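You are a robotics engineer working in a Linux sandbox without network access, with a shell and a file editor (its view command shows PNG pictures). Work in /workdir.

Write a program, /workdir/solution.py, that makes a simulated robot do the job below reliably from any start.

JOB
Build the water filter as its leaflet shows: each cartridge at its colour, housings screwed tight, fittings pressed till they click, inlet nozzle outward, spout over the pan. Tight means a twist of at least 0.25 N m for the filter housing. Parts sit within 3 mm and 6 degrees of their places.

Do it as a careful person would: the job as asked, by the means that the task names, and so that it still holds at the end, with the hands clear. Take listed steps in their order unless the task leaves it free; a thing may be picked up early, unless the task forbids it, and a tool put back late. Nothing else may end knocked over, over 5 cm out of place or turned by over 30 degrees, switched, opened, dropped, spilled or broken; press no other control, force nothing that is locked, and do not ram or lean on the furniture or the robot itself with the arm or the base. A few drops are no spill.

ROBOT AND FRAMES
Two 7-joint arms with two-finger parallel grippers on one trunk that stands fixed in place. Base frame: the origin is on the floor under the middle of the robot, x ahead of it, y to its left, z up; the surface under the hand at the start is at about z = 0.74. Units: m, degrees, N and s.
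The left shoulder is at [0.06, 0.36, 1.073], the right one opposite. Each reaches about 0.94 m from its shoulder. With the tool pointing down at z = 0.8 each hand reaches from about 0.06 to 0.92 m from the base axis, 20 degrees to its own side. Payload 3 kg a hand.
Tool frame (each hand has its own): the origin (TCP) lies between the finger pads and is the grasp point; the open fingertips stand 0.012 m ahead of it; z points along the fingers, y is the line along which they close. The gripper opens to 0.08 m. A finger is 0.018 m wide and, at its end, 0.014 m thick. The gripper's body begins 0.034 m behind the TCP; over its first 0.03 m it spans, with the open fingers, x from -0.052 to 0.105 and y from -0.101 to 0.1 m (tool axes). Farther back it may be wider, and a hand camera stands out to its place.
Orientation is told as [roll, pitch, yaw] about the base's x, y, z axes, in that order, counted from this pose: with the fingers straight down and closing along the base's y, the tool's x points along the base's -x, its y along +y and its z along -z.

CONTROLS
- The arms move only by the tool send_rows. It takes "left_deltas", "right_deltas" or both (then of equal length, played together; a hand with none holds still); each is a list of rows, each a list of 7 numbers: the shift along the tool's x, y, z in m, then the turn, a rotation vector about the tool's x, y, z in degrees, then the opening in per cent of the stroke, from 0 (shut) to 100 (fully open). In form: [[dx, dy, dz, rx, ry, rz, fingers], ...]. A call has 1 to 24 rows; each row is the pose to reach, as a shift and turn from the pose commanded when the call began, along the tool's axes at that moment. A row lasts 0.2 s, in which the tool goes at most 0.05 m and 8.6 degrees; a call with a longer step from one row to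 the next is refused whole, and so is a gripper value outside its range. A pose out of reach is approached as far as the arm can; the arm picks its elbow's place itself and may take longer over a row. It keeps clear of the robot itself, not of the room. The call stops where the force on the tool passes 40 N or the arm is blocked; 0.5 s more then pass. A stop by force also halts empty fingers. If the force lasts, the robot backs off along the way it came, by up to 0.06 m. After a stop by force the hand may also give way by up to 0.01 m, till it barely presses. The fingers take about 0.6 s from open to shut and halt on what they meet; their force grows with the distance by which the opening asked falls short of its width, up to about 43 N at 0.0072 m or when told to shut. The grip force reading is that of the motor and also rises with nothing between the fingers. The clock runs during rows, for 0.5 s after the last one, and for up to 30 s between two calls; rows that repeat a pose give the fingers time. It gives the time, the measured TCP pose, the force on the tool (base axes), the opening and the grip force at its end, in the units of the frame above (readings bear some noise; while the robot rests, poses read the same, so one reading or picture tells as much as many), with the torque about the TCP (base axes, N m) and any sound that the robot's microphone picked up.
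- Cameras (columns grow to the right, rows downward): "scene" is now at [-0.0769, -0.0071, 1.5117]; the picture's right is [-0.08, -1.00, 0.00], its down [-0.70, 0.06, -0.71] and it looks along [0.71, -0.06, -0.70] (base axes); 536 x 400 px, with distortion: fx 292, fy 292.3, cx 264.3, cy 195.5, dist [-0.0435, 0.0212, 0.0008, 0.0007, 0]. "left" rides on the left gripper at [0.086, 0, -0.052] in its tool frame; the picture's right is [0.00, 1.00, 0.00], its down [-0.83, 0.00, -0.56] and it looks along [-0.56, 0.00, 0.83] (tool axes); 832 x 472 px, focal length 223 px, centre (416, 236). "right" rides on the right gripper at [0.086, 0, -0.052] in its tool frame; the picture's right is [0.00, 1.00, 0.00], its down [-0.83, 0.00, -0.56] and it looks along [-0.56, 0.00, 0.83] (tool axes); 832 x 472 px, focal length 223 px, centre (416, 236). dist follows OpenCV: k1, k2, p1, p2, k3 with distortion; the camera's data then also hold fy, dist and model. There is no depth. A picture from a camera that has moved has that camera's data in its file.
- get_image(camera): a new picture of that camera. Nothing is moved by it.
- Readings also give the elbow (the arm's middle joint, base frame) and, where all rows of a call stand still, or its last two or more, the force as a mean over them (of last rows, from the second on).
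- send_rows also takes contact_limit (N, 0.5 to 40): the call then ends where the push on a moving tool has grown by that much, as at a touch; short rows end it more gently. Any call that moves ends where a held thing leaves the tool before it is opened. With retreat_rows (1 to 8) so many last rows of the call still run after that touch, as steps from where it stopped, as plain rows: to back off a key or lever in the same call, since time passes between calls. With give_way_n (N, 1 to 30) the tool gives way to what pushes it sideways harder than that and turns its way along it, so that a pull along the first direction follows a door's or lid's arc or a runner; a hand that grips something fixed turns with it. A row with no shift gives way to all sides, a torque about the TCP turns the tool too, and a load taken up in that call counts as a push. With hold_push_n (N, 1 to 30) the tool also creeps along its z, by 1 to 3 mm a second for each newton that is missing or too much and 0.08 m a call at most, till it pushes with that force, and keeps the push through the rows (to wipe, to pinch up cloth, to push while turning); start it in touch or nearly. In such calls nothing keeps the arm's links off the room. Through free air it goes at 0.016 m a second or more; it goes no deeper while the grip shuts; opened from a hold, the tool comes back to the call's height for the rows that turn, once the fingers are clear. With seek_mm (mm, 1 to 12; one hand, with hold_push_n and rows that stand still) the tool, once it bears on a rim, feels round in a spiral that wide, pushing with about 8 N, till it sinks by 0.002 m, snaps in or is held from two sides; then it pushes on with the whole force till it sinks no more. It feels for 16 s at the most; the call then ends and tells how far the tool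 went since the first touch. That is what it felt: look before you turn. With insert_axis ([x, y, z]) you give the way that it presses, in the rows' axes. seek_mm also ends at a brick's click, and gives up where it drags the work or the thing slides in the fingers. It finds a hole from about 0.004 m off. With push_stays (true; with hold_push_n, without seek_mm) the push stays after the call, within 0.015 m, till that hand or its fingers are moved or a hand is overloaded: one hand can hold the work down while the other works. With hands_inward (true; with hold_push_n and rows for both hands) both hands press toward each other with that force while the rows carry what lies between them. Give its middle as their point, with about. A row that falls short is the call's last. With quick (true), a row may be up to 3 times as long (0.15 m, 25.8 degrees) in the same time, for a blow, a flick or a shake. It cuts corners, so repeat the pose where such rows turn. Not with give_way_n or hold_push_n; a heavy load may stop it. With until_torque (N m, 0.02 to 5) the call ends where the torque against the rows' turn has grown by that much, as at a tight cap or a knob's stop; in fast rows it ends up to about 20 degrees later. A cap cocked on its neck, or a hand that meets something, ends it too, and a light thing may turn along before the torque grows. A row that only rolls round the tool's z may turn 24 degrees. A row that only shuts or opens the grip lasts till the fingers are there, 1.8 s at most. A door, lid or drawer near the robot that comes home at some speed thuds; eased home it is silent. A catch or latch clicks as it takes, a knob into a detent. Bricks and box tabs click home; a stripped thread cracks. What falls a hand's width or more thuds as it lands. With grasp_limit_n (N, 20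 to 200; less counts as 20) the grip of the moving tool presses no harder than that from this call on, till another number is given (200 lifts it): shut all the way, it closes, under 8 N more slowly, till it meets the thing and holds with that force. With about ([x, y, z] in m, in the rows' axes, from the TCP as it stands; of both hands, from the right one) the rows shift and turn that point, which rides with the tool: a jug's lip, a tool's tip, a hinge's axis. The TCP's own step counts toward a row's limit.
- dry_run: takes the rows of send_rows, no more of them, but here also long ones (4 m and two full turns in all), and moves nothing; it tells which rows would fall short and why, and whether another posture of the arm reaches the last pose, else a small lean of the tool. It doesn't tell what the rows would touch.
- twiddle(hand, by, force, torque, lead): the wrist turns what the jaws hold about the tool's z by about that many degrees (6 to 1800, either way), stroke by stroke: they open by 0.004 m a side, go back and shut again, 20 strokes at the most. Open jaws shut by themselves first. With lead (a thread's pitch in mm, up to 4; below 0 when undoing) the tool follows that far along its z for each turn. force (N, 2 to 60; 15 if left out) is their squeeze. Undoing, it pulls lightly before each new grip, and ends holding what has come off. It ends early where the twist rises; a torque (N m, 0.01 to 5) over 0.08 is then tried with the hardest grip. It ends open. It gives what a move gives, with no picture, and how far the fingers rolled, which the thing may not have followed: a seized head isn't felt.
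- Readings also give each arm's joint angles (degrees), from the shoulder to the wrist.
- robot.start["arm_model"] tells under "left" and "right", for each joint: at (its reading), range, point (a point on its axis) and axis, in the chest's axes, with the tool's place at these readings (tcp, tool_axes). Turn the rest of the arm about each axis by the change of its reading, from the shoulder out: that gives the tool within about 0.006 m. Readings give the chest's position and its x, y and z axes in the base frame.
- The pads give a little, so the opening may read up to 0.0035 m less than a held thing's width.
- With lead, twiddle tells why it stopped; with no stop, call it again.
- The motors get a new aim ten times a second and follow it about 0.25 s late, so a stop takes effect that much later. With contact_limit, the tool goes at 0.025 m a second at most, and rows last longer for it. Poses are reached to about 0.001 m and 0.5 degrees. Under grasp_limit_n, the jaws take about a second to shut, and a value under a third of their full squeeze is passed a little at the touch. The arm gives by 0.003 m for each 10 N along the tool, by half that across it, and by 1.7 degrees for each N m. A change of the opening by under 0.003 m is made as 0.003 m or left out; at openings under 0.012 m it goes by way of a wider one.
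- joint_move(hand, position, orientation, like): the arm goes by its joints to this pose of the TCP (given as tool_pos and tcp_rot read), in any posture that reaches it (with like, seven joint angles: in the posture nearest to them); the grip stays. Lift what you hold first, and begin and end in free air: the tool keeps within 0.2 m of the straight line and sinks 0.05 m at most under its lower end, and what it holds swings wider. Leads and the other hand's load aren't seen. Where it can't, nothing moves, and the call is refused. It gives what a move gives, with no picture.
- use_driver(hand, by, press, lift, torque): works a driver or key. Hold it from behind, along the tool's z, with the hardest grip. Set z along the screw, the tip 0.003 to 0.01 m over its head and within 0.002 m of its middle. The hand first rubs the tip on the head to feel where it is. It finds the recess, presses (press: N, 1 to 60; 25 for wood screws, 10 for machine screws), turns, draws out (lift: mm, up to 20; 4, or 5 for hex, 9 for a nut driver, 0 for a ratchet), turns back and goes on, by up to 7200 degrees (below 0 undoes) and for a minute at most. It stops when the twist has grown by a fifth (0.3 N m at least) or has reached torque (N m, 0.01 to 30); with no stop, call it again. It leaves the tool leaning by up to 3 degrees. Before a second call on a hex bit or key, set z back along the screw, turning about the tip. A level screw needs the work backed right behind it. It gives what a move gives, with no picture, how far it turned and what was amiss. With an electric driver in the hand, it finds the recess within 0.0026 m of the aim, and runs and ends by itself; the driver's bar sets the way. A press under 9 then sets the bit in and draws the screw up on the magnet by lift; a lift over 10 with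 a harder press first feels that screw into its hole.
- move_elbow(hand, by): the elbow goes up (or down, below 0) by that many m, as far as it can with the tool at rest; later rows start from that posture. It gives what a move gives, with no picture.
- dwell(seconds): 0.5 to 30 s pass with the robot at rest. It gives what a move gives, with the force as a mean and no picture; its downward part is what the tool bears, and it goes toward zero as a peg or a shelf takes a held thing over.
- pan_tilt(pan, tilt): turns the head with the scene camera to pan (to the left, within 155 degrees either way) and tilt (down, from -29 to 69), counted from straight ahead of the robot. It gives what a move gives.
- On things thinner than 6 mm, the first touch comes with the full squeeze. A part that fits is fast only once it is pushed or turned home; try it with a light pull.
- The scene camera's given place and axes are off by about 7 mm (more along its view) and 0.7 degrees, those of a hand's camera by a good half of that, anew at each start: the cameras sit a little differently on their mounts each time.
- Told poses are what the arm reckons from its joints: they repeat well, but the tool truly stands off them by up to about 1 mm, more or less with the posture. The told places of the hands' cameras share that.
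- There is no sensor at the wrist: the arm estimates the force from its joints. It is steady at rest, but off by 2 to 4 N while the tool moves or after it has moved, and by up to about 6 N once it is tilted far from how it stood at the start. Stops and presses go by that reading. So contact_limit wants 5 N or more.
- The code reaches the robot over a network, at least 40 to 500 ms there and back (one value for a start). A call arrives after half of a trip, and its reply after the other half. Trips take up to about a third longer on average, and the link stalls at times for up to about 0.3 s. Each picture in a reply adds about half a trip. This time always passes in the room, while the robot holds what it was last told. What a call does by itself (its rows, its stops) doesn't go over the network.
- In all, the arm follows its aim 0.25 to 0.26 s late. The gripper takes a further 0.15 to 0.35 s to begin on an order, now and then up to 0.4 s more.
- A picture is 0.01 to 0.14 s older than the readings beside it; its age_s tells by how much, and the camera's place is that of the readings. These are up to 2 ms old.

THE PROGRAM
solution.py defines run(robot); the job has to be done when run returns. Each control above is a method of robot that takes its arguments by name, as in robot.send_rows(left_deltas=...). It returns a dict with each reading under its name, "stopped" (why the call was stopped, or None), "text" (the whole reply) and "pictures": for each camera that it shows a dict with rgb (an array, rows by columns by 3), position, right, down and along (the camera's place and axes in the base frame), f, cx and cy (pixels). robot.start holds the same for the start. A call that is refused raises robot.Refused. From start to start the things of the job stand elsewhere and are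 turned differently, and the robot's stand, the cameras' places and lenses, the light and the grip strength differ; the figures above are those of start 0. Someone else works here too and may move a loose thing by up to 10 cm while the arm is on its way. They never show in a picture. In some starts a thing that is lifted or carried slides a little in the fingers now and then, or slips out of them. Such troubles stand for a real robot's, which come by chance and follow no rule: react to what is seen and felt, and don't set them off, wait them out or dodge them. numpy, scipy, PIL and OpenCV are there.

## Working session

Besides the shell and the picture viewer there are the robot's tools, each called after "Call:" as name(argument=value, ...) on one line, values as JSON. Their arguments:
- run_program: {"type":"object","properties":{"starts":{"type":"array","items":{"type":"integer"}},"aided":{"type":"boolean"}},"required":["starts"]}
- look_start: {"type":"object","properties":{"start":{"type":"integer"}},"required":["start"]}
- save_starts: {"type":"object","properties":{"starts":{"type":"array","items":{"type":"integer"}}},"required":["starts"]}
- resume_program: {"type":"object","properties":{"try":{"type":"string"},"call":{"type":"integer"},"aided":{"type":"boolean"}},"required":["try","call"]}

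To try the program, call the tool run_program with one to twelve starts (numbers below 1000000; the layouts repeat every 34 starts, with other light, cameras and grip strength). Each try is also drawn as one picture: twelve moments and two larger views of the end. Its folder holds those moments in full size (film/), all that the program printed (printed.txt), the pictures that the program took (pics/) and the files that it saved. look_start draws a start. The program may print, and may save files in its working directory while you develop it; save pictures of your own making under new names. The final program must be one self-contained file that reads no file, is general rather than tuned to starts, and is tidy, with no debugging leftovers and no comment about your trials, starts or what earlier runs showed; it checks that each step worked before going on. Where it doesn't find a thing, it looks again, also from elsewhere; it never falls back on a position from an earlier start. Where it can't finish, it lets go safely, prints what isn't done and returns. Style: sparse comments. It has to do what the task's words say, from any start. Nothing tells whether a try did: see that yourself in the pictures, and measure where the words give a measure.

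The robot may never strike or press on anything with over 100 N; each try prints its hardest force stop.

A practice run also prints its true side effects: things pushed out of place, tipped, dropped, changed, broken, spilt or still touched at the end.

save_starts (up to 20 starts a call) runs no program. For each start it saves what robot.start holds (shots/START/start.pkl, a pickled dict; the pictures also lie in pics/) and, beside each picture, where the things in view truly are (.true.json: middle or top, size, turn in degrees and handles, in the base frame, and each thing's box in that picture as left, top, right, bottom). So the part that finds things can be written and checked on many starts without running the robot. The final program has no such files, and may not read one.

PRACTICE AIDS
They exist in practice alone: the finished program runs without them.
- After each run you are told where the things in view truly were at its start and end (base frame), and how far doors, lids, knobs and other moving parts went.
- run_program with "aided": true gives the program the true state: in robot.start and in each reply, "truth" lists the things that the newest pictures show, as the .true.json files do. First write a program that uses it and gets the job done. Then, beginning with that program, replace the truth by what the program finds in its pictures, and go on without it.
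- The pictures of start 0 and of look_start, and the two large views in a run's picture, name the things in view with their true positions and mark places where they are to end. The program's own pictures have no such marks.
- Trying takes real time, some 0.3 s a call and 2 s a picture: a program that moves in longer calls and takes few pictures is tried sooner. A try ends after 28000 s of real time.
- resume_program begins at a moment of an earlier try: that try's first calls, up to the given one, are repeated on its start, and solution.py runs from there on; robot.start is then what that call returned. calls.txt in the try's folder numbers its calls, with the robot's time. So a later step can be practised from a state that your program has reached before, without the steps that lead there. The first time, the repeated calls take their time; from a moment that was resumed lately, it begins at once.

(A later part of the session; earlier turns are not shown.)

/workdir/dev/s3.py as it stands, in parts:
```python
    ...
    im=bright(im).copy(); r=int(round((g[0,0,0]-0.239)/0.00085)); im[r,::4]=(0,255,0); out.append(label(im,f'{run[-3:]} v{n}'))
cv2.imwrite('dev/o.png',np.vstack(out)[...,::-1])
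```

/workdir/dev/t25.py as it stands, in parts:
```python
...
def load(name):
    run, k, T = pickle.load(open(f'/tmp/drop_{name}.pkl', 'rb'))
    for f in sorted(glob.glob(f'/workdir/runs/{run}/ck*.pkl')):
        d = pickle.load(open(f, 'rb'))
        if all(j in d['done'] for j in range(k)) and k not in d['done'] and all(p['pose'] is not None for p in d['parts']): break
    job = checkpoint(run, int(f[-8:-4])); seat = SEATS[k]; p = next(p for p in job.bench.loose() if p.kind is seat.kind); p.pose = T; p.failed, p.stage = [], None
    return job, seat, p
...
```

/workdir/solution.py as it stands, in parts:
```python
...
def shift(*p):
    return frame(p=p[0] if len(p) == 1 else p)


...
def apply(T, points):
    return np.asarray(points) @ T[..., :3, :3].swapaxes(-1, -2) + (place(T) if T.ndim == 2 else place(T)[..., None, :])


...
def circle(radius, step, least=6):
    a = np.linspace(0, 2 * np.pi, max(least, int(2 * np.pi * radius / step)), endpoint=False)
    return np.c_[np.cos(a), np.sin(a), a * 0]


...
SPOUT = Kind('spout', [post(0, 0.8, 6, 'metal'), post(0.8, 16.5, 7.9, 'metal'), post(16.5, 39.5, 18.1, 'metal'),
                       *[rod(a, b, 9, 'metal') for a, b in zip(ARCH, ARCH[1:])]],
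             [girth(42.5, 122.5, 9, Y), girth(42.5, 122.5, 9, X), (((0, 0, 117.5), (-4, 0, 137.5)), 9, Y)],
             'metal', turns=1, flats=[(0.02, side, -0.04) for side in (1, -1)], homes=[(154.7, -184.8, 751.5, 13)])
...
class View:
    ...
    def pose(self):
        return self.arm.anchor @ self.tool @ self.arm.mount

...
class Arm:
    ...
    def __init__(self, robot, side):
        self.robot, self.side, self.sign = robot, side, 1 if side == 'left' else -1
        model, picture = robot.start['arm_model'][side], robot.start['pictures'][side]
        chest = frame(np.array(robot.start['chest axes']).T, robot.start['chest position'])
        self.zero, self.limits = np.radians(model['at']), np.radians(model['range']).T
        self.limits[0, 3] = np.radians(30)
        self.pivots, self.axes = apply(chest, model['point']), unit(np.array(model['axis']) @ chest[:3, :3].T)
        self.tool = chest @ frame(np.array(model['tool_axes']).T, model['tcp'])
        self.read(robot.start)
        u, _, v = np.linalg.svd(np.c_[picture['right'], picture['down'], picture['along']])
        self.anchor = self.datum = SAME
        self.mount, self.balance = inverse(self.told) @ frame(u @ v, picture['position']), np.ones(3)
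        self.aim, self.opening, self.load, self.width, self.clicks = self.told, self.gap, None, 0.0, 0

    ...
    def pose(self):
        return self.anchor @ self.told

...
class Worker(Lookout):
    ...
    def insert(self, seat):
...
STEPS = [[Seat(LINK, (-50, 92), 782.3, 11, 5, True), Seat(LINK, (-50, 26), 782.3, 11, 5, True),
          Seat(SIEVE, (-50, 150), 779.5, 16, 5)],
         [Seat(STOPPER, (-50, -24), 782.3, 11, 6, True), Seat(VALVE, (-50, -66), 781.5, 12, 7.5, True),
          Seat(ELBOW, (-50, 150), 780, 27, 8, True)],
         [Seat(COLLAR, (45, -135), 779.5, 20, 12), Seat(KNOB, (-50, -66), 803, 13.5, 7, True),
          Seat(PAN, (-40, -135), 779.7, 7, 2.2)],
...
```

Call:
run_program(starts=[240,241,242,243,244,245,246,247,248,249])

```text
start 240: the program ran to its end; ended at 2401 s after 1071 calls; force stops 0; side effects: none; picture: runs/045_start240/film.png
truly, at the start (base frame, m): sealing ring middle [0.583, 0.335, 0.76], turned -90.0 degrees; sediment cartridge middle [0.702, 0.284, 0.796], turned -152.0 degrees; sealing ring middle [0.583, 0.245, 0.76], turned -90.0 degrees; carbon cartridge middle [0.699, 0.22, 0.796], turned 44.0 degrees; sealing ring middle [0.678, -0.37, 0.76], turned -90.0 degrees; mineral cartridge middle [0.668, 0.36, 0.796], turned -90.0 degrees; inlet sieve middle [0.802, -0.405, 0.762], turned -179.0 degrees; drip pan middle [0.577, -0.283, 0.758], turned 116.0 degrees; drip grid middle [0.556, -0.374, 0.761], turned 26.0 degrees; spout collar middle [0.763, -0.335, 0.762], turned -90.0 degrees; filter housing middle [0.782, 0.371, 0.775], turned 0.0 degrees; filter housing middle [0.765, 0.272, 0.809], turned -90.0 degrees; filter housing middle [0.789, 0.166, 0.775], turned 0.0 degrees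; link tube middle [0.811, 0.024, 0.753], turned -166.0 degrees; link tube middle [0.837, 0.071, 0.747], turned -159.0 degrees; inlet elbow middle [0.716, -0.282, 0.76], turned -17.0 degrees
truly, at the end (base frame, m): sealing ring middle [0.668, 0.121, 0.781], turned -120.0 degrees; sediment cartridge middle [0.668, 0.121, 0.838], turned -167.0 degrees; carbon cartridge middle [0.668, 0.035, 0.838], turned 43.0 degrees; sealing ring middle [0.668, -0.049, 0.781], turned -59.0 degrees; mineral cartridge middle [0.668, -0.049, 0.838], turned -130.0 degrees; drip pan middle [0.589, -0.139, 0.788], turned 90.0 degrees; drip grid middle [0.59, -0.139, 0.795], turned 90.0 degrees; spout collar middle [0.673, -0.139, 0.783], turned 91.0 degrees; filter housing middle [0.668, -0.049, 0.843], turned 29.0 degrees; filter housing middle [0.668, 0.121, 0.843], turned 53.0 degrees; filter housing middle [0.668, 0.036, 0.843], turned 157.0 degrees; link tube middle [0.578, 0.088, 0.798], turned 90.0 degrees; link tube middle [0.578, 0.022, 0.798], turned 90.0 degrees; inlet elbow middle [0.579, 0.155, 0.799], turned -91.0 degrees; flush stopper middle [0.578, -0.028, 0.795], turned -112.0 degrees; tap knob middle [0.578, -0.07, 0.811], turned 112.0 degrees

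start 241: the program ran to its end; ended at 2076 s after 1043 calls; force stops 0; side effects: none; picture: runs/045_start241/film.png
truly, at the start (base frame, m): sealing ring middle [0.583, 0.335, 0.76], turned -90.0 degrees; sediment cartridge middle [0.678, 0.279, 0.796], turned 88.0 degrees; sealing ring middle [0.583, 0.245, 0.76], turned -90.0 degrees; carbon cartridge middle [0.668, 0.224, 0.796], turned -90.0 degrees; sealing ring middle [0.678, -0.37, 0.76], turned -90.0 degrees; mineral cartridge middle [0.668, 0.36, 0.796], turned -90.0 degrees; inlet sieve middle [0.735, -0.272, 0.762], turned -149.0 degrees; drip pan middle [0.437, -0.148, 0.749], turned 105.0 degrees; drip grid middle [0.531, -0.348, 0.757], turned 180.0 degrees; spout collar middle [0.763, -0.335, 0.762], turned -90.0 degrees; filter housing middle [0.734, 0.379, 0.775], turned 90.0 degrees; filter housing middle [0.759, 0.255, 0.776], turned 0.0 degrees; filter housing middle [0.765, 0.184, 0.809], turned -90.0 degrees; link tube middle [0.833, 0.034, 0.747], turned -103.0 degrees; link tube middle [0.747, 0.003, 0.756], turned 103.0 degrees; inlet elbow middle [0.819, -0.394, 0.754], turned -7.0 degrees
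truly, at the end (base frame, m): sealing ring middle [0.669, 0.12, 0.781], turned -118.0 degrees; sediment cartridge middle [0.669, 0.12, 0.838], turned 62.0 degrees; carbon cartridge middle [0.668, 0.035, 0.838], turned -125.0 degrees; mineral cartridge middle [0.668, -0.05, 0.838], turned -123.0 degrees; drip pan middle [0.59, -0.14, 0.788], turned 90.0 degrees; drip grid middle [0.591, -0.139, 0.795], turned -90.0 degrees; spout collar middle [0.673, -0.14, 0.783], turned -60.0 degrees; filter housing middle [0.669, -0.05, 0.843], turned 33.0 degrees; filter housing middle [0.669, 0.035, 0.843], turned 49.0 degrees; filter housing middle [0.669, 0.12, 0.843], turned 95.0 degrees; link tube middle [0.579, 0.021, 0.798], turned 90.0 degrees; link tube middle [0.579, 0.087, 0.798], turned 90.0 degrees; inlet elbow middle [0.579, 0.154, 0.799], turned -90.0 degrees; flush stopper middle [0.579, -0.029, 0.795], turned -133.0 degrees; tap knob middle [0.579, -0.071, 0.811], turned -163.0 degrees; filter spout middle [0.633, -0.141, 0.86], turned -89.0 degrees

start 242: the program ran to its end; ended at 1836 s after 1016 calls; force stops 0; side effects: none; picture: runs/045_start242/film.png
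truly, at the start (base frame, m): sealing ring middle [0.583, 0.385, 0.76], turned -90.0 degrees; sediment cartridge middle [0.661, 0.332, 0.796], turned 87.0 degrees; sealing ring middle [0.583, 0.295, 0.76], turned -90.0 degrees; carbon cartridge middle [0.668, 0.274, 0.796], turned -90.0 degrees; sealing ring middle [0.678, -0.32, 0.76], turned -90.0 degrees; mineral cartridge middle [0.668, 0.41, 0.796], turned -90.0 degrees; inlet sieve middle [0.725, -0.354, 0.762], turned 33.0 degrees; drip pan middle [0.614, -0.233, 0.758], turned 25.0 degrees; drip grid middle [0.423, -0.133, 0.752], turned -95.0 degrees; spout collar middle [0.763, -0.285, 0.762], turned -90.0 degrees; filter housing middle [0.777, 0.444, 0.775], turned 90.0 degrees; filter housing middle [0.756, 0.351, 0.776], turned -1.0 degrees; filter housing middle [0.841, 0.215, 0.768], turned -10.0 degrees; link tube middle [0.761, -0.1, 0.756], turned 171.0 degrees; link tube middle [0.751, 0.062, 0.756], turned -117.0 degrees; inlet elbow middle [0.789, -0.226, 0.76], turned -161.0 degrees
truly, at the end (base frame, m): sediment cartridge middle [0.67, 0.17, 0.838], turned 83.0 degrees; sealing ring middle [0.67, 0.086, 0.781], turned -117.0 degrees; carbon cartridge middle [0.669, 0.085, 0.838], turned -119.0 degrees; mineral cartridge middle [0.669, 0.0, 0.838], turned -145.0 degrees; drip pan middle [0.59, -0.088, 0.788], turned 90.0 degrees; drip grid middle [0.589, -0.088, 0.795], turned -91.0 degrees; spout collar middle [0.673, -0.089, 0.783], turned 150.0 degrees; filter housing middle [0.67, 0.17, 0.843], turned -113.0 degrees; filter housing middle [0.67, 0.085, 0.843], turned -63.0 degrees; filter housing middle [0.669, 0.0, 0.843], turned 139.0 degrees; link tube middle [0.58, 0.138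, 0.798], turned 89.0 degrees; link tube middle [0.58, 0.072, 0.798], turned 89.0 degrees; inlet elbow middle [0.58, 0.205, 0.799], turned -89.0 degrees; flush stopper middle [0.579, 0.022, 0.795], turned -135.0 degrees; tap knob middle [0.579, -0.02, 0.811], turned -30.0 degrees; filter spout middle [0.633, -0.09, 0.86], turned -89.0 degrees

start 243: the program ran to its end; ended at 2191 s after 1147 calls; force stops 0; side effects: none; picture: runs/045_start243/film.png
truly, at the start (base frame, m): sealing ring middle [0.583, 0.285, 0.76], turned -90.0 degrees; sediment cartridge middle [0.668, 0.242, 0.796], turned -90.0 degrees; sealing ring middle [0.583, 0.195, 0.76], turned -90.0 degrees; carbon cartridge middle [0.653, 0.191, 0.796], turned -144.0 degrees; sealing ring middle [0.678, -0.42, 0.76], turned -90.0 degrees; mineral cartridge middle [0.668, 0.31, 0.796], turned -90.0 degrees; inlet sieve middle [0.82, -0.412, 0.753], turned 40.0 degrees; drip pan middle [0.565, -0.298, 0.758], turned -169.0 degrees; drip grid middle [0.478, -0.386, 0.752], turned -160.0 degrees; spout collar middle [0.763, -0.385, 0.762], turned -90.0 degrees; filter housing middle [0.838, 0.343, 0.767], turned 13.0 degrees; filter housing middle [0.769, 0.234, 0.775], turned 0.0 degrees; filter housing middle [0.798, 0.149, 0.775], turned 0.0 degrees; link tube middle [0.82, 0.073, 0.752], turned 176.0 degrees; link tube middle [0.819, -0.048, 0.752], turned -58.0 degrees; inlet elbow middle [0.779, -0.457, 0.76], turned -13.0 degrees
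truly, at the end (base frame, m): sediment cartridge middle [0.669, 0.07, 0.838], turned -118.0 degrees; carbon cartridge middle [0.668, -0.015, 0.838], turned -160.0 degrees; sealing ring middle [0.668, -0.016, 0.781], turned -20.0 degrees; mineral cartridge middle [0.668, -0.1, 0.838], turned -126.0 degrees; drip pan middle [0.589, -0.19, 0.788], turned -90.0 degrees; drip grid middle [0.589, -0.189, 0.795], turned -90.0 degrees; spout collar middle [0.672, -0.19, 0.783], turned -60.0 degrees; filter housing middle [0.668, -0.1, 0.843], turned 106.0 degrees; filter housing middle [0.669, -0.015, 0.843], turned -6.0 degrees; filter housing middle [0.669, 0.07, 0.843], turned -123.0 degrees; link tube middle [0.579, -0.029, 0.798], turned 90.0 degrees; link tube middle [0.579, 0.037, 0.798], turned 90.0 degrees; inlet elbow middle [0.579, 0.104, 0.799], turned -90.0 degrees; flush stopper middle [0.578, -0.079, 0.795], turned -95.0 degrees; tap knob middle [0.578, -0.121, 0.811], turned -19.0 degrees; filter spout middle [0.632, -0.191, 0.86], turned -89.0 degrees

start 244: the program ran to its end; ended at 2005 s after 1000 calls; force stops 0; side effects: none; picture: runs/045_start244/film.png
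truly, at the start (base frame, m): sealing ring middle [0.633, 0.235, 0.76], turned -90.0 degrees; sediment cartridge middle [0.735, 0.179, 0.796], turned -161.0 degrees; sealing ring middle [0.633, 0.145, 0.76], turned -90.0 degrees; carbon cartridge middle [0.718, 0.124, 0.796], turned -90.0 degrees; sealing ring middle [0.728, -0.47, 0.76], turned -90.0 degrees; mineral cartridge middle [0.722, 0.287, 0.796], turned -111.0 degrees; inlet sieve middle [0.871, -0.479, 0.753], turned 176.0 degrees; drip pan middle [0.557, -0.337, 0.754], turned 113.0 degrees; drip grid middle [0.62, -0.506, 0.761], turned 15.0 degrees; spout collar middle [0.813, -0.435, 0.762], turned -90.0 degrees; filter housing middle [0.796, 0.261, 0.776], turned -142.0 degrees; filter housing middle [0.798, 0.163, 0.776], turned 31.0 degrees; filter housing middle [0.885, 0.045, 0.771], turned -12.0 degrees; link tube middle [0.865, -0.149, 0.752], turned 131.0 degrees; link tube middle [0.874, -0.208, 0.752], turned -171.0 degrees; inlet elbow middle [0.728, -0.346, 0.769], turned -90.0 degrees
truly, at the end (base frame, m): sealing ring middle [0.718, -0.15, 0.781], turned -120.0 degrees; sediment cartridge middle [0.719, 0.02, 0.838], turned 178.0 degrees; sealing ring middle [0.718, 0.02, 0.781], turned -57.0 degrees; carbon cartridge middle [0.718, -0.066, 0.838], turned -77.0 degrees; sealing ring middle [0.718, -0.065, 0.781], turned -29.0 degrees; mineral cartridge middle [0.718, -0.15, 0.838], turned -48.0 degrees; drip pan middle [0.639, -0.239, 0.788], turned 90.0 degrees; drip grid middle [0.64, -0.238, 0.795], turned 90.0 degrees; spout collar middle [0.723, -0.239, 0.783], turned -61.0 degrees; filter housing middle [0.718, -0.065, 0.843], turned 14.0 degrees; filter housing middle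 [0.718, -0.15, 0.843], turned 9.0 degrees; filter housing middle [0.718, 0.02, 0.843], turned 86.0 degrees; link tube middle [0.628, -0.079, 0.798], turned 90.0 degrees; link tube middle [0.628, -0.013, 0.798], turned 90.0 degrees; inlet elbow middle [0.628, 0.054, 0.799], turned -90.0 degrees; flush stopper middle [0.628, -0.129, 0.795], turned -108.0 degrees

start 245: the program ran to its end; ended at 1998 s after 1125 calls; force stops 0; side effects: none; picture: runs/045_start245/film.png
truly, at the start (base frame, m): sealing ring middle [0.583, 0.435, 0.76], turned -90.0 degrees; sediment cartridge middle [0.66, 0.403, 0.796], turned 153.0 degrees; sealing ring middle [0.583, 0.345, 0.76], turned -90.0 degrees; carbon cartridge middle [0.664, 0.305, 0.796], turned -19.0 degrees; sealing ring middle [0.678, -0.27, 0.76], turned -90.0 degrees; mineral cartridge middle [0.649, 0.477, 0.796], turned 11.0 degrees; inlet sieve middle [0.774, -0.2, 0.762], turned -80.0 degrees; drip pan middle [0.507, -0.213, 0.754], turned 14.0 degrees; drip grid middle [0.459, -0.075, 0.752], turned -148.0 degrees; spout collar middle [0.763, -0.235, 0.762], turned -90.0 degrees; filter housing middle [0.831, 0.477, 0.767], turned -3.0 degrees; filter housing middle [0.765, 0.372, 0.809], turned -90.0 degrees; filter housing middle [0.802, 0.289, 0.776], turned 0.0 degrees; link tube middle [0.739, 0.241, 0.756], turned 149.0 degrees; link tube middle [0.738, 0.005, 0.756], turned -98.0 degrees; inlet elbow middle [0.628, -0.135, 0.76], turned 149.0 degrees
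truly, at the end (base frame, m): sealing ring middle [0.668, 0.136, 0.781], turned -116.0 degrees; sediment cartridge middle [0.668, 0.221, 0.838], turned 145.0 degrees; sealing ring middle [0.668, 0.22, 0.781], turned -121.0 degrees; carbon cartridge middle [0.667, 0.136, 0.838], turned -24.0 degrees; sealing ring middle [0.668, 0.051, 0.781], turned -55.0 degrees; mineral cartridge middle [0.667, 0.051, 0.838], turned -55.0 degrees; drip pan middle [0.589, -0.04, 0.788], turned 90.0 degrees; drip grid middle [0.59, -0.04, 0.795], turned -90.0 degrees; spout collar middle [0.673, -0.039, 0.783], turned 161.0 degrees; filter housing middle [0.668, 0.136, 0.843], turned 57.0 degrees; filter housing middle [0.668, 0.221, 0.843], turned 62.0 degrees; filter housing middle [0.668, 0.051, 0.843], turned 58.0 degrees; link tube middle [0.578, 0.122, 0.798], turned 90.0 degrees; link tube middle [0.578, 0.188, 0.798], turned 90.0 degrees; inlet elbow middle [0.577, 0.254, 0.799], turned -89.0 degrees; flush stopper middle [0.578, 0.072, 0.795], turned -76.0 degrees

start 246: the program ran to its end; ended at 1903 s after 1044 calls; force stops 0; side effects: none; picture: runs/045_start246/film.png
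truly, at the start (base frame, m): sealing ring middle [0.583, 0.285, 0.76], turned -90.0 degrees; sediment cartridge middle [0.652, 0.242, 0.796], turned -165.0 degrees; sealing ring middle [0.583, 0.195, 0.76], turned -90.0 degrees; carbon cartridge middle [0.668, 0.174, 0.796], turned -90.0 degrees; sealing ring middle [0.678, -0.42, 0.76], turned -90.0 degrees; mineral cartridge middle [0.659, 0.329, 0.796], turned 134.0 degrees; inlet sieve middle [0.628, -0.454, 0.762], turned -22.0 degrees; drip pan middle [0.519, -0.331, 0.755], turned -127.0 degrees; drip grid middle [0.537, -0.416, 0.757], turned -6.0 degrees; spout collar middle [0.763, -0.385, 0.762], turned -90.0 degrees; filter housing middle [0.788, 0.31, 0.775], turned 0.0 degrees; filter housing middle [0.765, 0.222, 0.809], turned -90.0 degrees; filter housing middle [0.765, 0.134, 0.809], turned -90.0 degrees; link tube middle [0.838, -0.241, 0.747], turned 79.0 degrees; link tube middle [0.741, 0.042, 0.756], turned 54.0 degrees; inlet elbow middle [0.652, -0.332, 0.76], turned -1.0 degrees
truly, at the end (base frame, m): sealing ring middle [0.668, -0.1, 0.781], turned -118.0 degrees; sediment cartridge middle [0.669, 0.069, 0.838], turned 175.0 degrees; sealing ring middle [0.67, 0.069, 0.781], turned -59.0 degrees; carbon cartridge middle [0.669, -0.015, 0.838], turned -130.0 degrees; sealing ring middle [0.668, -0.015, 0.781], turned -26.0 degrees; mineral cartridge middle [0.668, -0.1, 0.838], turned 97.0 degrees; drip pan middle [0.589, -0.19, 0.788], turned -90.0 degrees; drip grid middle [0.589, -0.189, 0.795], turned 89.0 degrees; spout collar middle [0.672, -0.19, 0.783], turned 90.0 degrees; filter housing middle [0.668, -0.1, 0.843], turned -12.0 degrees; filter housing middle [0.67,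 0.07, 0.843], turned 78.0 degrees; filter housing middle [0.669, -0.015, 0.843], turned 65.0 degrees; link tube middle [0.579, 0.038, 0.798], turned 90.0 degrees; link tube middle [0.579, -0.028, 0.798], turned 90.0 degrees; inlet elbow middle [0.58, 0.104, 0.799], turned -90.0 degrees; flush stopper middle [0.578, -0.078, 0.795], turned -132.0 degrees

start 247: the program ran to its end; ended at 2643 s after 1168 calls; force stops 0; side effects: none; picture: runs/045_start247/film.png
truly, at the start (base frame, m): sealing ring middle [0.583, 0.335, 0.76], turned -90.0 degrees; sediment cartridge middle [0.668, 0.292, 0.796], turned -90.0 degrees; sealing ring middle [0.583, 0.245, 0.76], turned -90.0 degrees; carbon cartridge middle [0.668, 0.224, 0.796], turned -90.0 degrees; sealing ring middle [0.678, -0.37, 0.76], turned -90.0 degrees; mineral cartridge middle [0.58, 0.394, 0.796], turned 1.0 degrees; inlet sieve middle [0.691, -0.261, 0.762], turned 117.0 degrees; drip pan middle [0.602, -0.293, 0.758], turned 96.0 degrees; drip grid middle [0.507, -0.343, 0.757], turned 37.0 degrees; spout collar middle [0.763, -0.335, 0.762], turned -90.0 degrees; filter housing middle [0.781, 0.374, 0.776], turned 37.0 degrees; filter housing middle [0.78, 0.286, 0.775], turned 0.0 degrees; filter housing middle [0.765, 0.184, 0.809], turned -90.0 degrees; link tube middle [0.823, -0.095, 0.752], turned -21.0 degrees; link tube middle [0.754, -0.091, 0.756], turned 40.0 degrees; inlet elbow middle [0.825, -0.273, 0.755], turned 92.0 degrees
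truly, at the end (base frame, m): sediment cartridge middle [0.667, 0.12, 0.838], turned -95.0 degrees; sealing ring middle [0.667, -0.05, 0.781], turned 134.0 degrees; carbon cartridge middle [0.667, 0.035, 0.838], turned -93.0 degrees; mineral cartridge middle [0.667, -0.049, 0.838], turned -58.0 degrees; drip pan middle [0.588, -0.139, 0.788], turned 90.0 degrees; drip grid middle [0.589, -0.14, 0.795], turned 90.0 degrees; spout collar middle [0.672, -0.139, 0.783], turned 89.0 degrees; filter housing middle [0.667, 0.035, 0.843], turned -35.0 degrees; filter housing middle [0.667, -0.05, 0.843], turned 159.0 degrees; filter housing middle [0.667, 0.12, 0.843], turned 84.0 degrees; link tube middle [0.577, 0.021, 0.798], turned 90.0 degrees; link tube middle [0.577, 0.087, 0.798], turned 90.0 degrees; inlet elbow middle [0.577, 0.154, 0.799], turned -90.0 degrees; flush stopper middle [0.577, -0.029, 0.795], turned 125.0 degrees; tap knob middle [0.577, -0.071, 0.811], turned -65.0 degrees; filter spout middle [0.631, -0.14, 0.86], turned -89.0 degrees

start 248: the program ran to its end; ended at 2124 s after 1045 calls; force stops 1, the hardest at 40 N; side effects: none; picture: runs/045_start248/film.png
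truly, at the start (base frame, m): sealing ring middle [0.583, 0.285, 0.76], turned -90.0 degrees; sediment cartridge middle [0.704, 0.234, 0.796], turned -72.0 degrees; sealing ring middle [0.583, 0.195, 0.76], turned -90.0 degrees; carbon cartridge middle [0.668, 0.174, 0.796], turned -90.0 degrees; sealing ring middle [0.678, -0.42, 0.76], turned -90.0 degrees; mineral cartridge middle [0.676, 0.34, 0.796], turned -68.0 degrees; inlet sieve middle [0.817, -0.464, 0.753], turned -92.0 degrees; drip pan middle [0.433, -0.211, 0.749], turned 172.0 degrees; drip grid middle [0.618, -0.34, 0.761], turned 118.0 degrees; spout collar middle [0.763, -0.385, 0.762], turned -90.0 degrees; filter housing middle [0.766, 0.345, 0.775], turned 0.0 degrees; filter housing middle [0.822, 0.235, 0.773], turned 0.0 degrees; filter housing middle [0.765, 0.134, 0.809], turned -90.0 degrees; link tube middle [0.837, -0.002, 0.747], turned -133.0 degrees; link tube middle [0.772, 0.054, 0.764], turned -165.0 degrees; inlet elbow middle [0.678, -0.296, 0.769], turned -90.0 degrees
truly, at the end (base frame, m): sediment cartridge middle [0.668, 0.07, 0.838], turned -94.0 degrees; sealing ring middle [0.668, -0.016, 0.781], turned -92.0 degrees; carbon cartridge middle [0.667, -0.015, 0.838], turned -94.0 degrees; sealing ring middle [0.667, -0.1, 0.781], turned -87.0 degrees; mineral cartridge middle [0.667, -0.1, 0.838], turned -135.0 degrees; drip pan middle [0.588, -0.19, 0.788], turned 90.0 degrees; drip grid middle [0.589, -0.19, 0.795], turned 90.0 degrees; spout collar middle [0.672, -0.19, 0.783], turned 148.0 degrees; filter housing middle [0.668, -0.016, 0.843], turned 17.0 degrees; filter housing middle [0.668, -0.101, 0.843], turned 12.0 degrees; filter housing middle [0.668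, 0.069, 0.843], turned 81.0 degrees; link tube middle [0.578, -0.029, 0.798], turned 90.0 degrees; link tube middle [0.578, 0.037, 0.798], turned 90.0 degrees; inlet elbow middle [0.579, 0.104, 0.799], turned -92.0 degrees; flush stopper middle [0.578, -0.079, 0.795], turned 174.0 degrees; tap knob middle [0.578, -0.121, 0.811], turned 27.0 degrees

start 249: the program ran to its end; ended at 2265 s after 1145 calls; force stops 0; side effects: none; picture: runs/045_start249/film.png
truly, at the start (base frame, m): sealing ring middle [0.583, 0.385, 0.76], turned -90.0 degrees; sediment cartridge middle [0.643, 0.351, 0.796], turned -180.0 degrees; sealing ring middle [0.583, 0.295, 0.76], turned -90.0 degrees; carbon cartridge middle [0.668, 0.29, 0.796], turned -27.0 degrees; sealing ring middle [0.678, -0.32, 0.76], turned -90.0 degrees; mineral cartridge middle [0.693, 0.405, 0.796], turned 164.0 degrees; inlet sieve middle [0.743, -0.388, 0.745], turned -180.0 degrees; drip pan middle [0.585, -0.298, 0.758], turned -66.0 degrees; drip grid middle [0.451, -0.212, 0.752], turned -171.0 degrees; spout collar middle [0.763, -0.285, 0.762], turned -90.0 degrees; filter housing middle [0.835, 0.429, 0.768], turned 10.0 degrees; filter housing middle [0.765, 0.322, 0.809], turned -90.0 degrees; filter housing middle [0.794, 0.245, 0.775], turned 0.0 degrees; link tube middle [0.82, 0.014, 0.752], turned 133.0 degrees; link tube middle [0.835, 0.12, 0.747], turned 3.0 degrees; inlet elbow middle [0.802, -0.234, 0.757], turned 154.0 degrees
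truly, at the end (base frame, m): sealing ring middle [0.67, 0.172, 0.781], turned -119.0 degrees; sediment cartridge middle [0.669, 0.171, 0.838], turned 149.0 degrees; carbon cartridge middle [0.669, 0.086, 0.838], turned -60.0 degrees; mineral cartridge middle [0.668, 0.001, 0.838], turned 127.0 degrees; drip pan middle [0.589, -0.087, 0.788], turned 89.0 degrees; drip grid middle [0.59, -0.087, 0.795], turned -91.0 degrees; spout collar middle [0.673, -0.088, 0.783], turned -150.0 degrees; filter housing middle [0.669, 0.001, 0.843], turned -71.0 degrees; filter housing middle [0.67, 0.171, 0.843], turned 55.0 degrees; filter housing middle [0.669, 0.086, 0.843], turned -21.0 degrees; link tube middle [0.579, 0.073, 0.798], turned 89.0 degrees; link tube middle [0.58, 0.139, 0.798], turned 89.0 degrees; inlet elbow middle [0.58, 0.206, 0.799], turned -90.0 degrees; flush stopper middle [0.579, 0.023, 0.795], turned -138.0 degrees; tap knob middle [0.578, -0.019, 0.811], turned -7.0 degrees; filter spout middle [0.632, -0.089, 0.86], turned -90.0 degrees
```

```bash
cd /workdir
for d in runs/045_*; do echo "== $d: printed: $(cat $d/printed.txt | head -3 | cut -c1-200)"; done; ls runs/045_start248 runs/045_start248/film; head -5 runs/045_start248/calls.txt | cut -c1-400; grep -n -i "force" runs/045_start248/calls.txt | grep -i stop | cut -c1-400 | head
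```

```text
== runs/045_start240: printed: 
== runs/045_start241: printed: 
== runs/045_start242: printed: 
== runs/045_start243: printed: 
== runs/045_start244: printed: 
== runs/045_start245: printed: 
== runs/045_start246: printed: 
== runs/045_start247: printed: 
== runs/045_start248: printed: 
== runs/045_start249: printed: 
runs/045_start248:
calls.txt
film
film.png
pics
printed.txt
solution.py

runs/045_start248/film:
00_0s.png
01_48s.png
02_122s.png
03_198s.png
04_311s.png
05_485s.png
06_669s.png
07_938s.png
08_1158s.png
09_1431s.png
10_1694s.png
11_2124s.png
1 3.0 s joint_move
2 4.0 s send_rows
3 6.0 s joint_move
4 7.3 s dwell
5 7.6 s get_image
```

View /workdir/runs/045_start248/film.png

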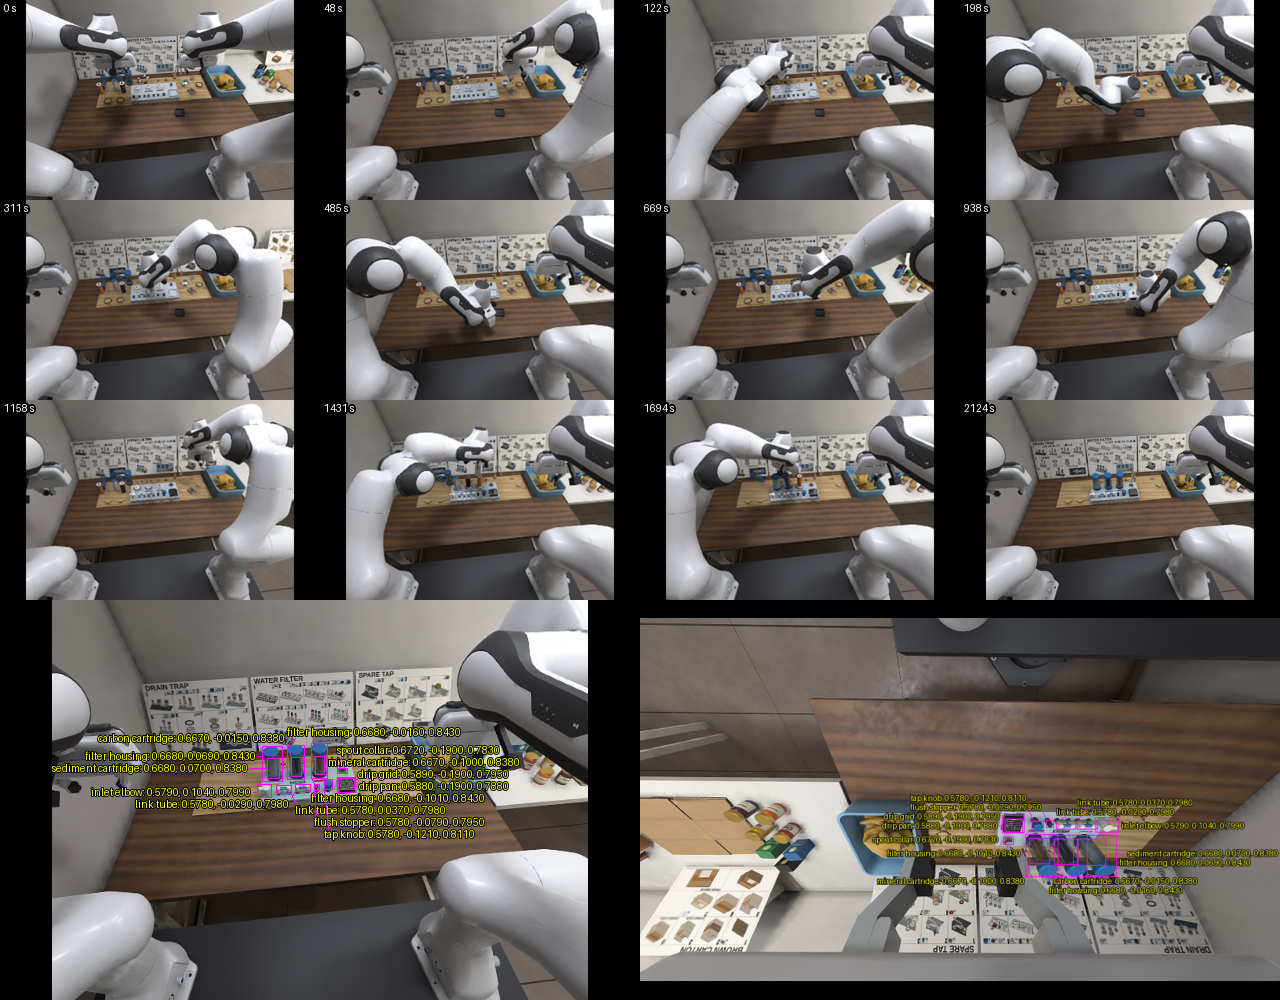

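```bash
cd /workdir; cut -d' ' -f4- runs/045_start248/calls.txt | sort | uniq -c | sort -rn | head -20; python -c "
from PIL import Image
im=Image.open('runs/045_start248/film.png'); print(im.size); print(Image.open('runs/045_start248/film/11_2124s.png').size)"; ls runs/045_start248/pics | wc -l; ls runs/045_start248/pics | tail
```

```text
    508 send_rows
    193 joint_move
    169 get_image
    169 dwell
      5 twiddle
(1280, 1000)
(640, 400)
344
945_left.json
945_left.png
968_left.json
968_left.png
974_left.json
974_left.png
982_right.json
982_right.png
985_right.json
985_right.png
```

```bash
cd /workdir; cat dev/py; cat > dev/endspout.py <<'E'
import sys, glob, json, os, numpy as np, cv2
sys.path.insert(0, '/workdir')
import solution as S
# true collar places from the run's report
C = {240:(.673,-.139),241:(.673,-.140),242:(.673,-.089),243:(.672,-.190),244:(.723,-.239),245:(.673,-.039),246:(.672,-.190),247:(.672,-.139),248:(.672,-.190),249:(.673,-.088)}
tiles=[]
for s,(x,y) in C.items():
    d=f'runs/045_start{s}/pics'
    fs=sorted(glob.glob(d+'/*.png'), key=lambda f:int(os.path.basename(f).split('_')[0]))
    f=fs[-1]
    j=json.load(open(f[:-4]+'.json'))
    im=cv2.imread(f)
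    base=S.shift(x-0.045,y+0.135,0)
    seat=S.STEPS[-1][0]
    pts=S.apply(base@seat.pose@S.shift(0,0,-S.SPOUT.middle), np.array([(0,0,17)]+S.ARCH)/1e3)
    def proj(p):
        v=p-np.array(j['position'])
        return np.c_[v@j['right'],v@j['down']]/(v@j['along'])[:,None]*j['f']+[j['cx'],j['cy']]
    uv=proj(pts); pan=proj(S.apply(base,[[-.04,-.135,.79]]))
    al=np.vstack([uv,pan]); c=(al.min(0)+al.max(0))/2; h=max(np.ptp(al,axis=0).max()/2+25,60)
    k=190/h
    M=np.array([[k,0,190-k*c[0]],[0,k,190-k*c[1]]])
    t=cv2.warpAffine(im,M,(380,380),flags=cv2.INTER_CUBIC)
    for p in uv: cv2.circle(t,tuple(np.round(M@np.r_[p,1]).astype(int)),2,(0,0,255),-1)
    cv2.putText(t,f'{s} {os.path.basename(f)}',(4,16),0,.5,(0,255,255),1)
    tiles.append(t)
cv2.imwrite('dev/o.png',np.vstack([np.hstack(tiles[:5]),np.hstack(tiles[5:])]))
E
dev/py dev/endspout.py; for s in 240 244 245 246 248; do tail -22 runs/045_start$s/calls.txt | awk '{printf "%s:%s ", $1,$4}'; echo; done
```

```text
#!/bin/bash
cd /workdir; OMP_NUM_THREADS=1 OPENBLAS_NUM_THREADS=1 PYTHONPATH=/workdir/dev:$PYTHONPATH exec python "$@"
1050:dwell 1051:get_image 1052:send_rows 1053:send_rows 1054:send_rows 1055:send_rows 1056:send_rows 1057:joint_move 1058:dwell 1059:get_image 1060:joint_move 1061:joint_move 1062:dwell 1063:get_image 1064:joint_move 1065:dwell 1066:get_image 1067:joint_move 1068:dwell 1069:get_image 1070:joint_move 1071:joint_move 
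979:get_image 980:send_rows 981:send_rows 982:send_rows 983:send_rows 984:send_rows 985:joint_move 986:dwell 987:get_image 988:joint_move 989:joint_move 990:dwell 991:get_image 992:joint_move 993:dwell 994:get_image 995:joint_move 996:dwell 997:get_image 998:send_rows 999:joint_move 1000:joint_move 
1104:send_rows 1105:dwell 1106:get_image 1107:send_rows 1108:send_rows 1109:send_rows 1110:send_rows 1111:send_rows 1112:joint_move 1113:dwell 1114:get_image 1115:joint_move 1116:dwell 1117:get_image 1118:joint_move 1119:dwell 1120:get_image 1121:joint_move 1122:dwell 1123:get_image 1124:joint_move 1125:joint_move 
1023:send_rows 1024:send_rows 1025:send_rows 1026:send_rows 1027:send_rows 1028:joint_move 1029:dwell 1030:get_image 1031:joint_move 1032:joint_move 1033:dwell 1034:get_image 1035:joint_move 1036:dwell 1037:get_image 1038:send_rows 1039:joint_move 1040:send_rows 1041:dwell 1042:get_image 1043:joint_move 1044:joint_move 
1023:send_rows 1024:send_rows 1025:send_rows 1026:send_rows 1027:send_rows 1028:joint_move 1029:dwell 1030:get_image 1031:joint_move 1032:joint_move 1033:dwell 1034:get_image 1035:joint_move 1036:dwell 1037:get_image 1038:send_rows 1039:joint_move 1040:send_rows 1041:dwell 1042:get_image 1043:joint_move 1044:joint_move 
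```

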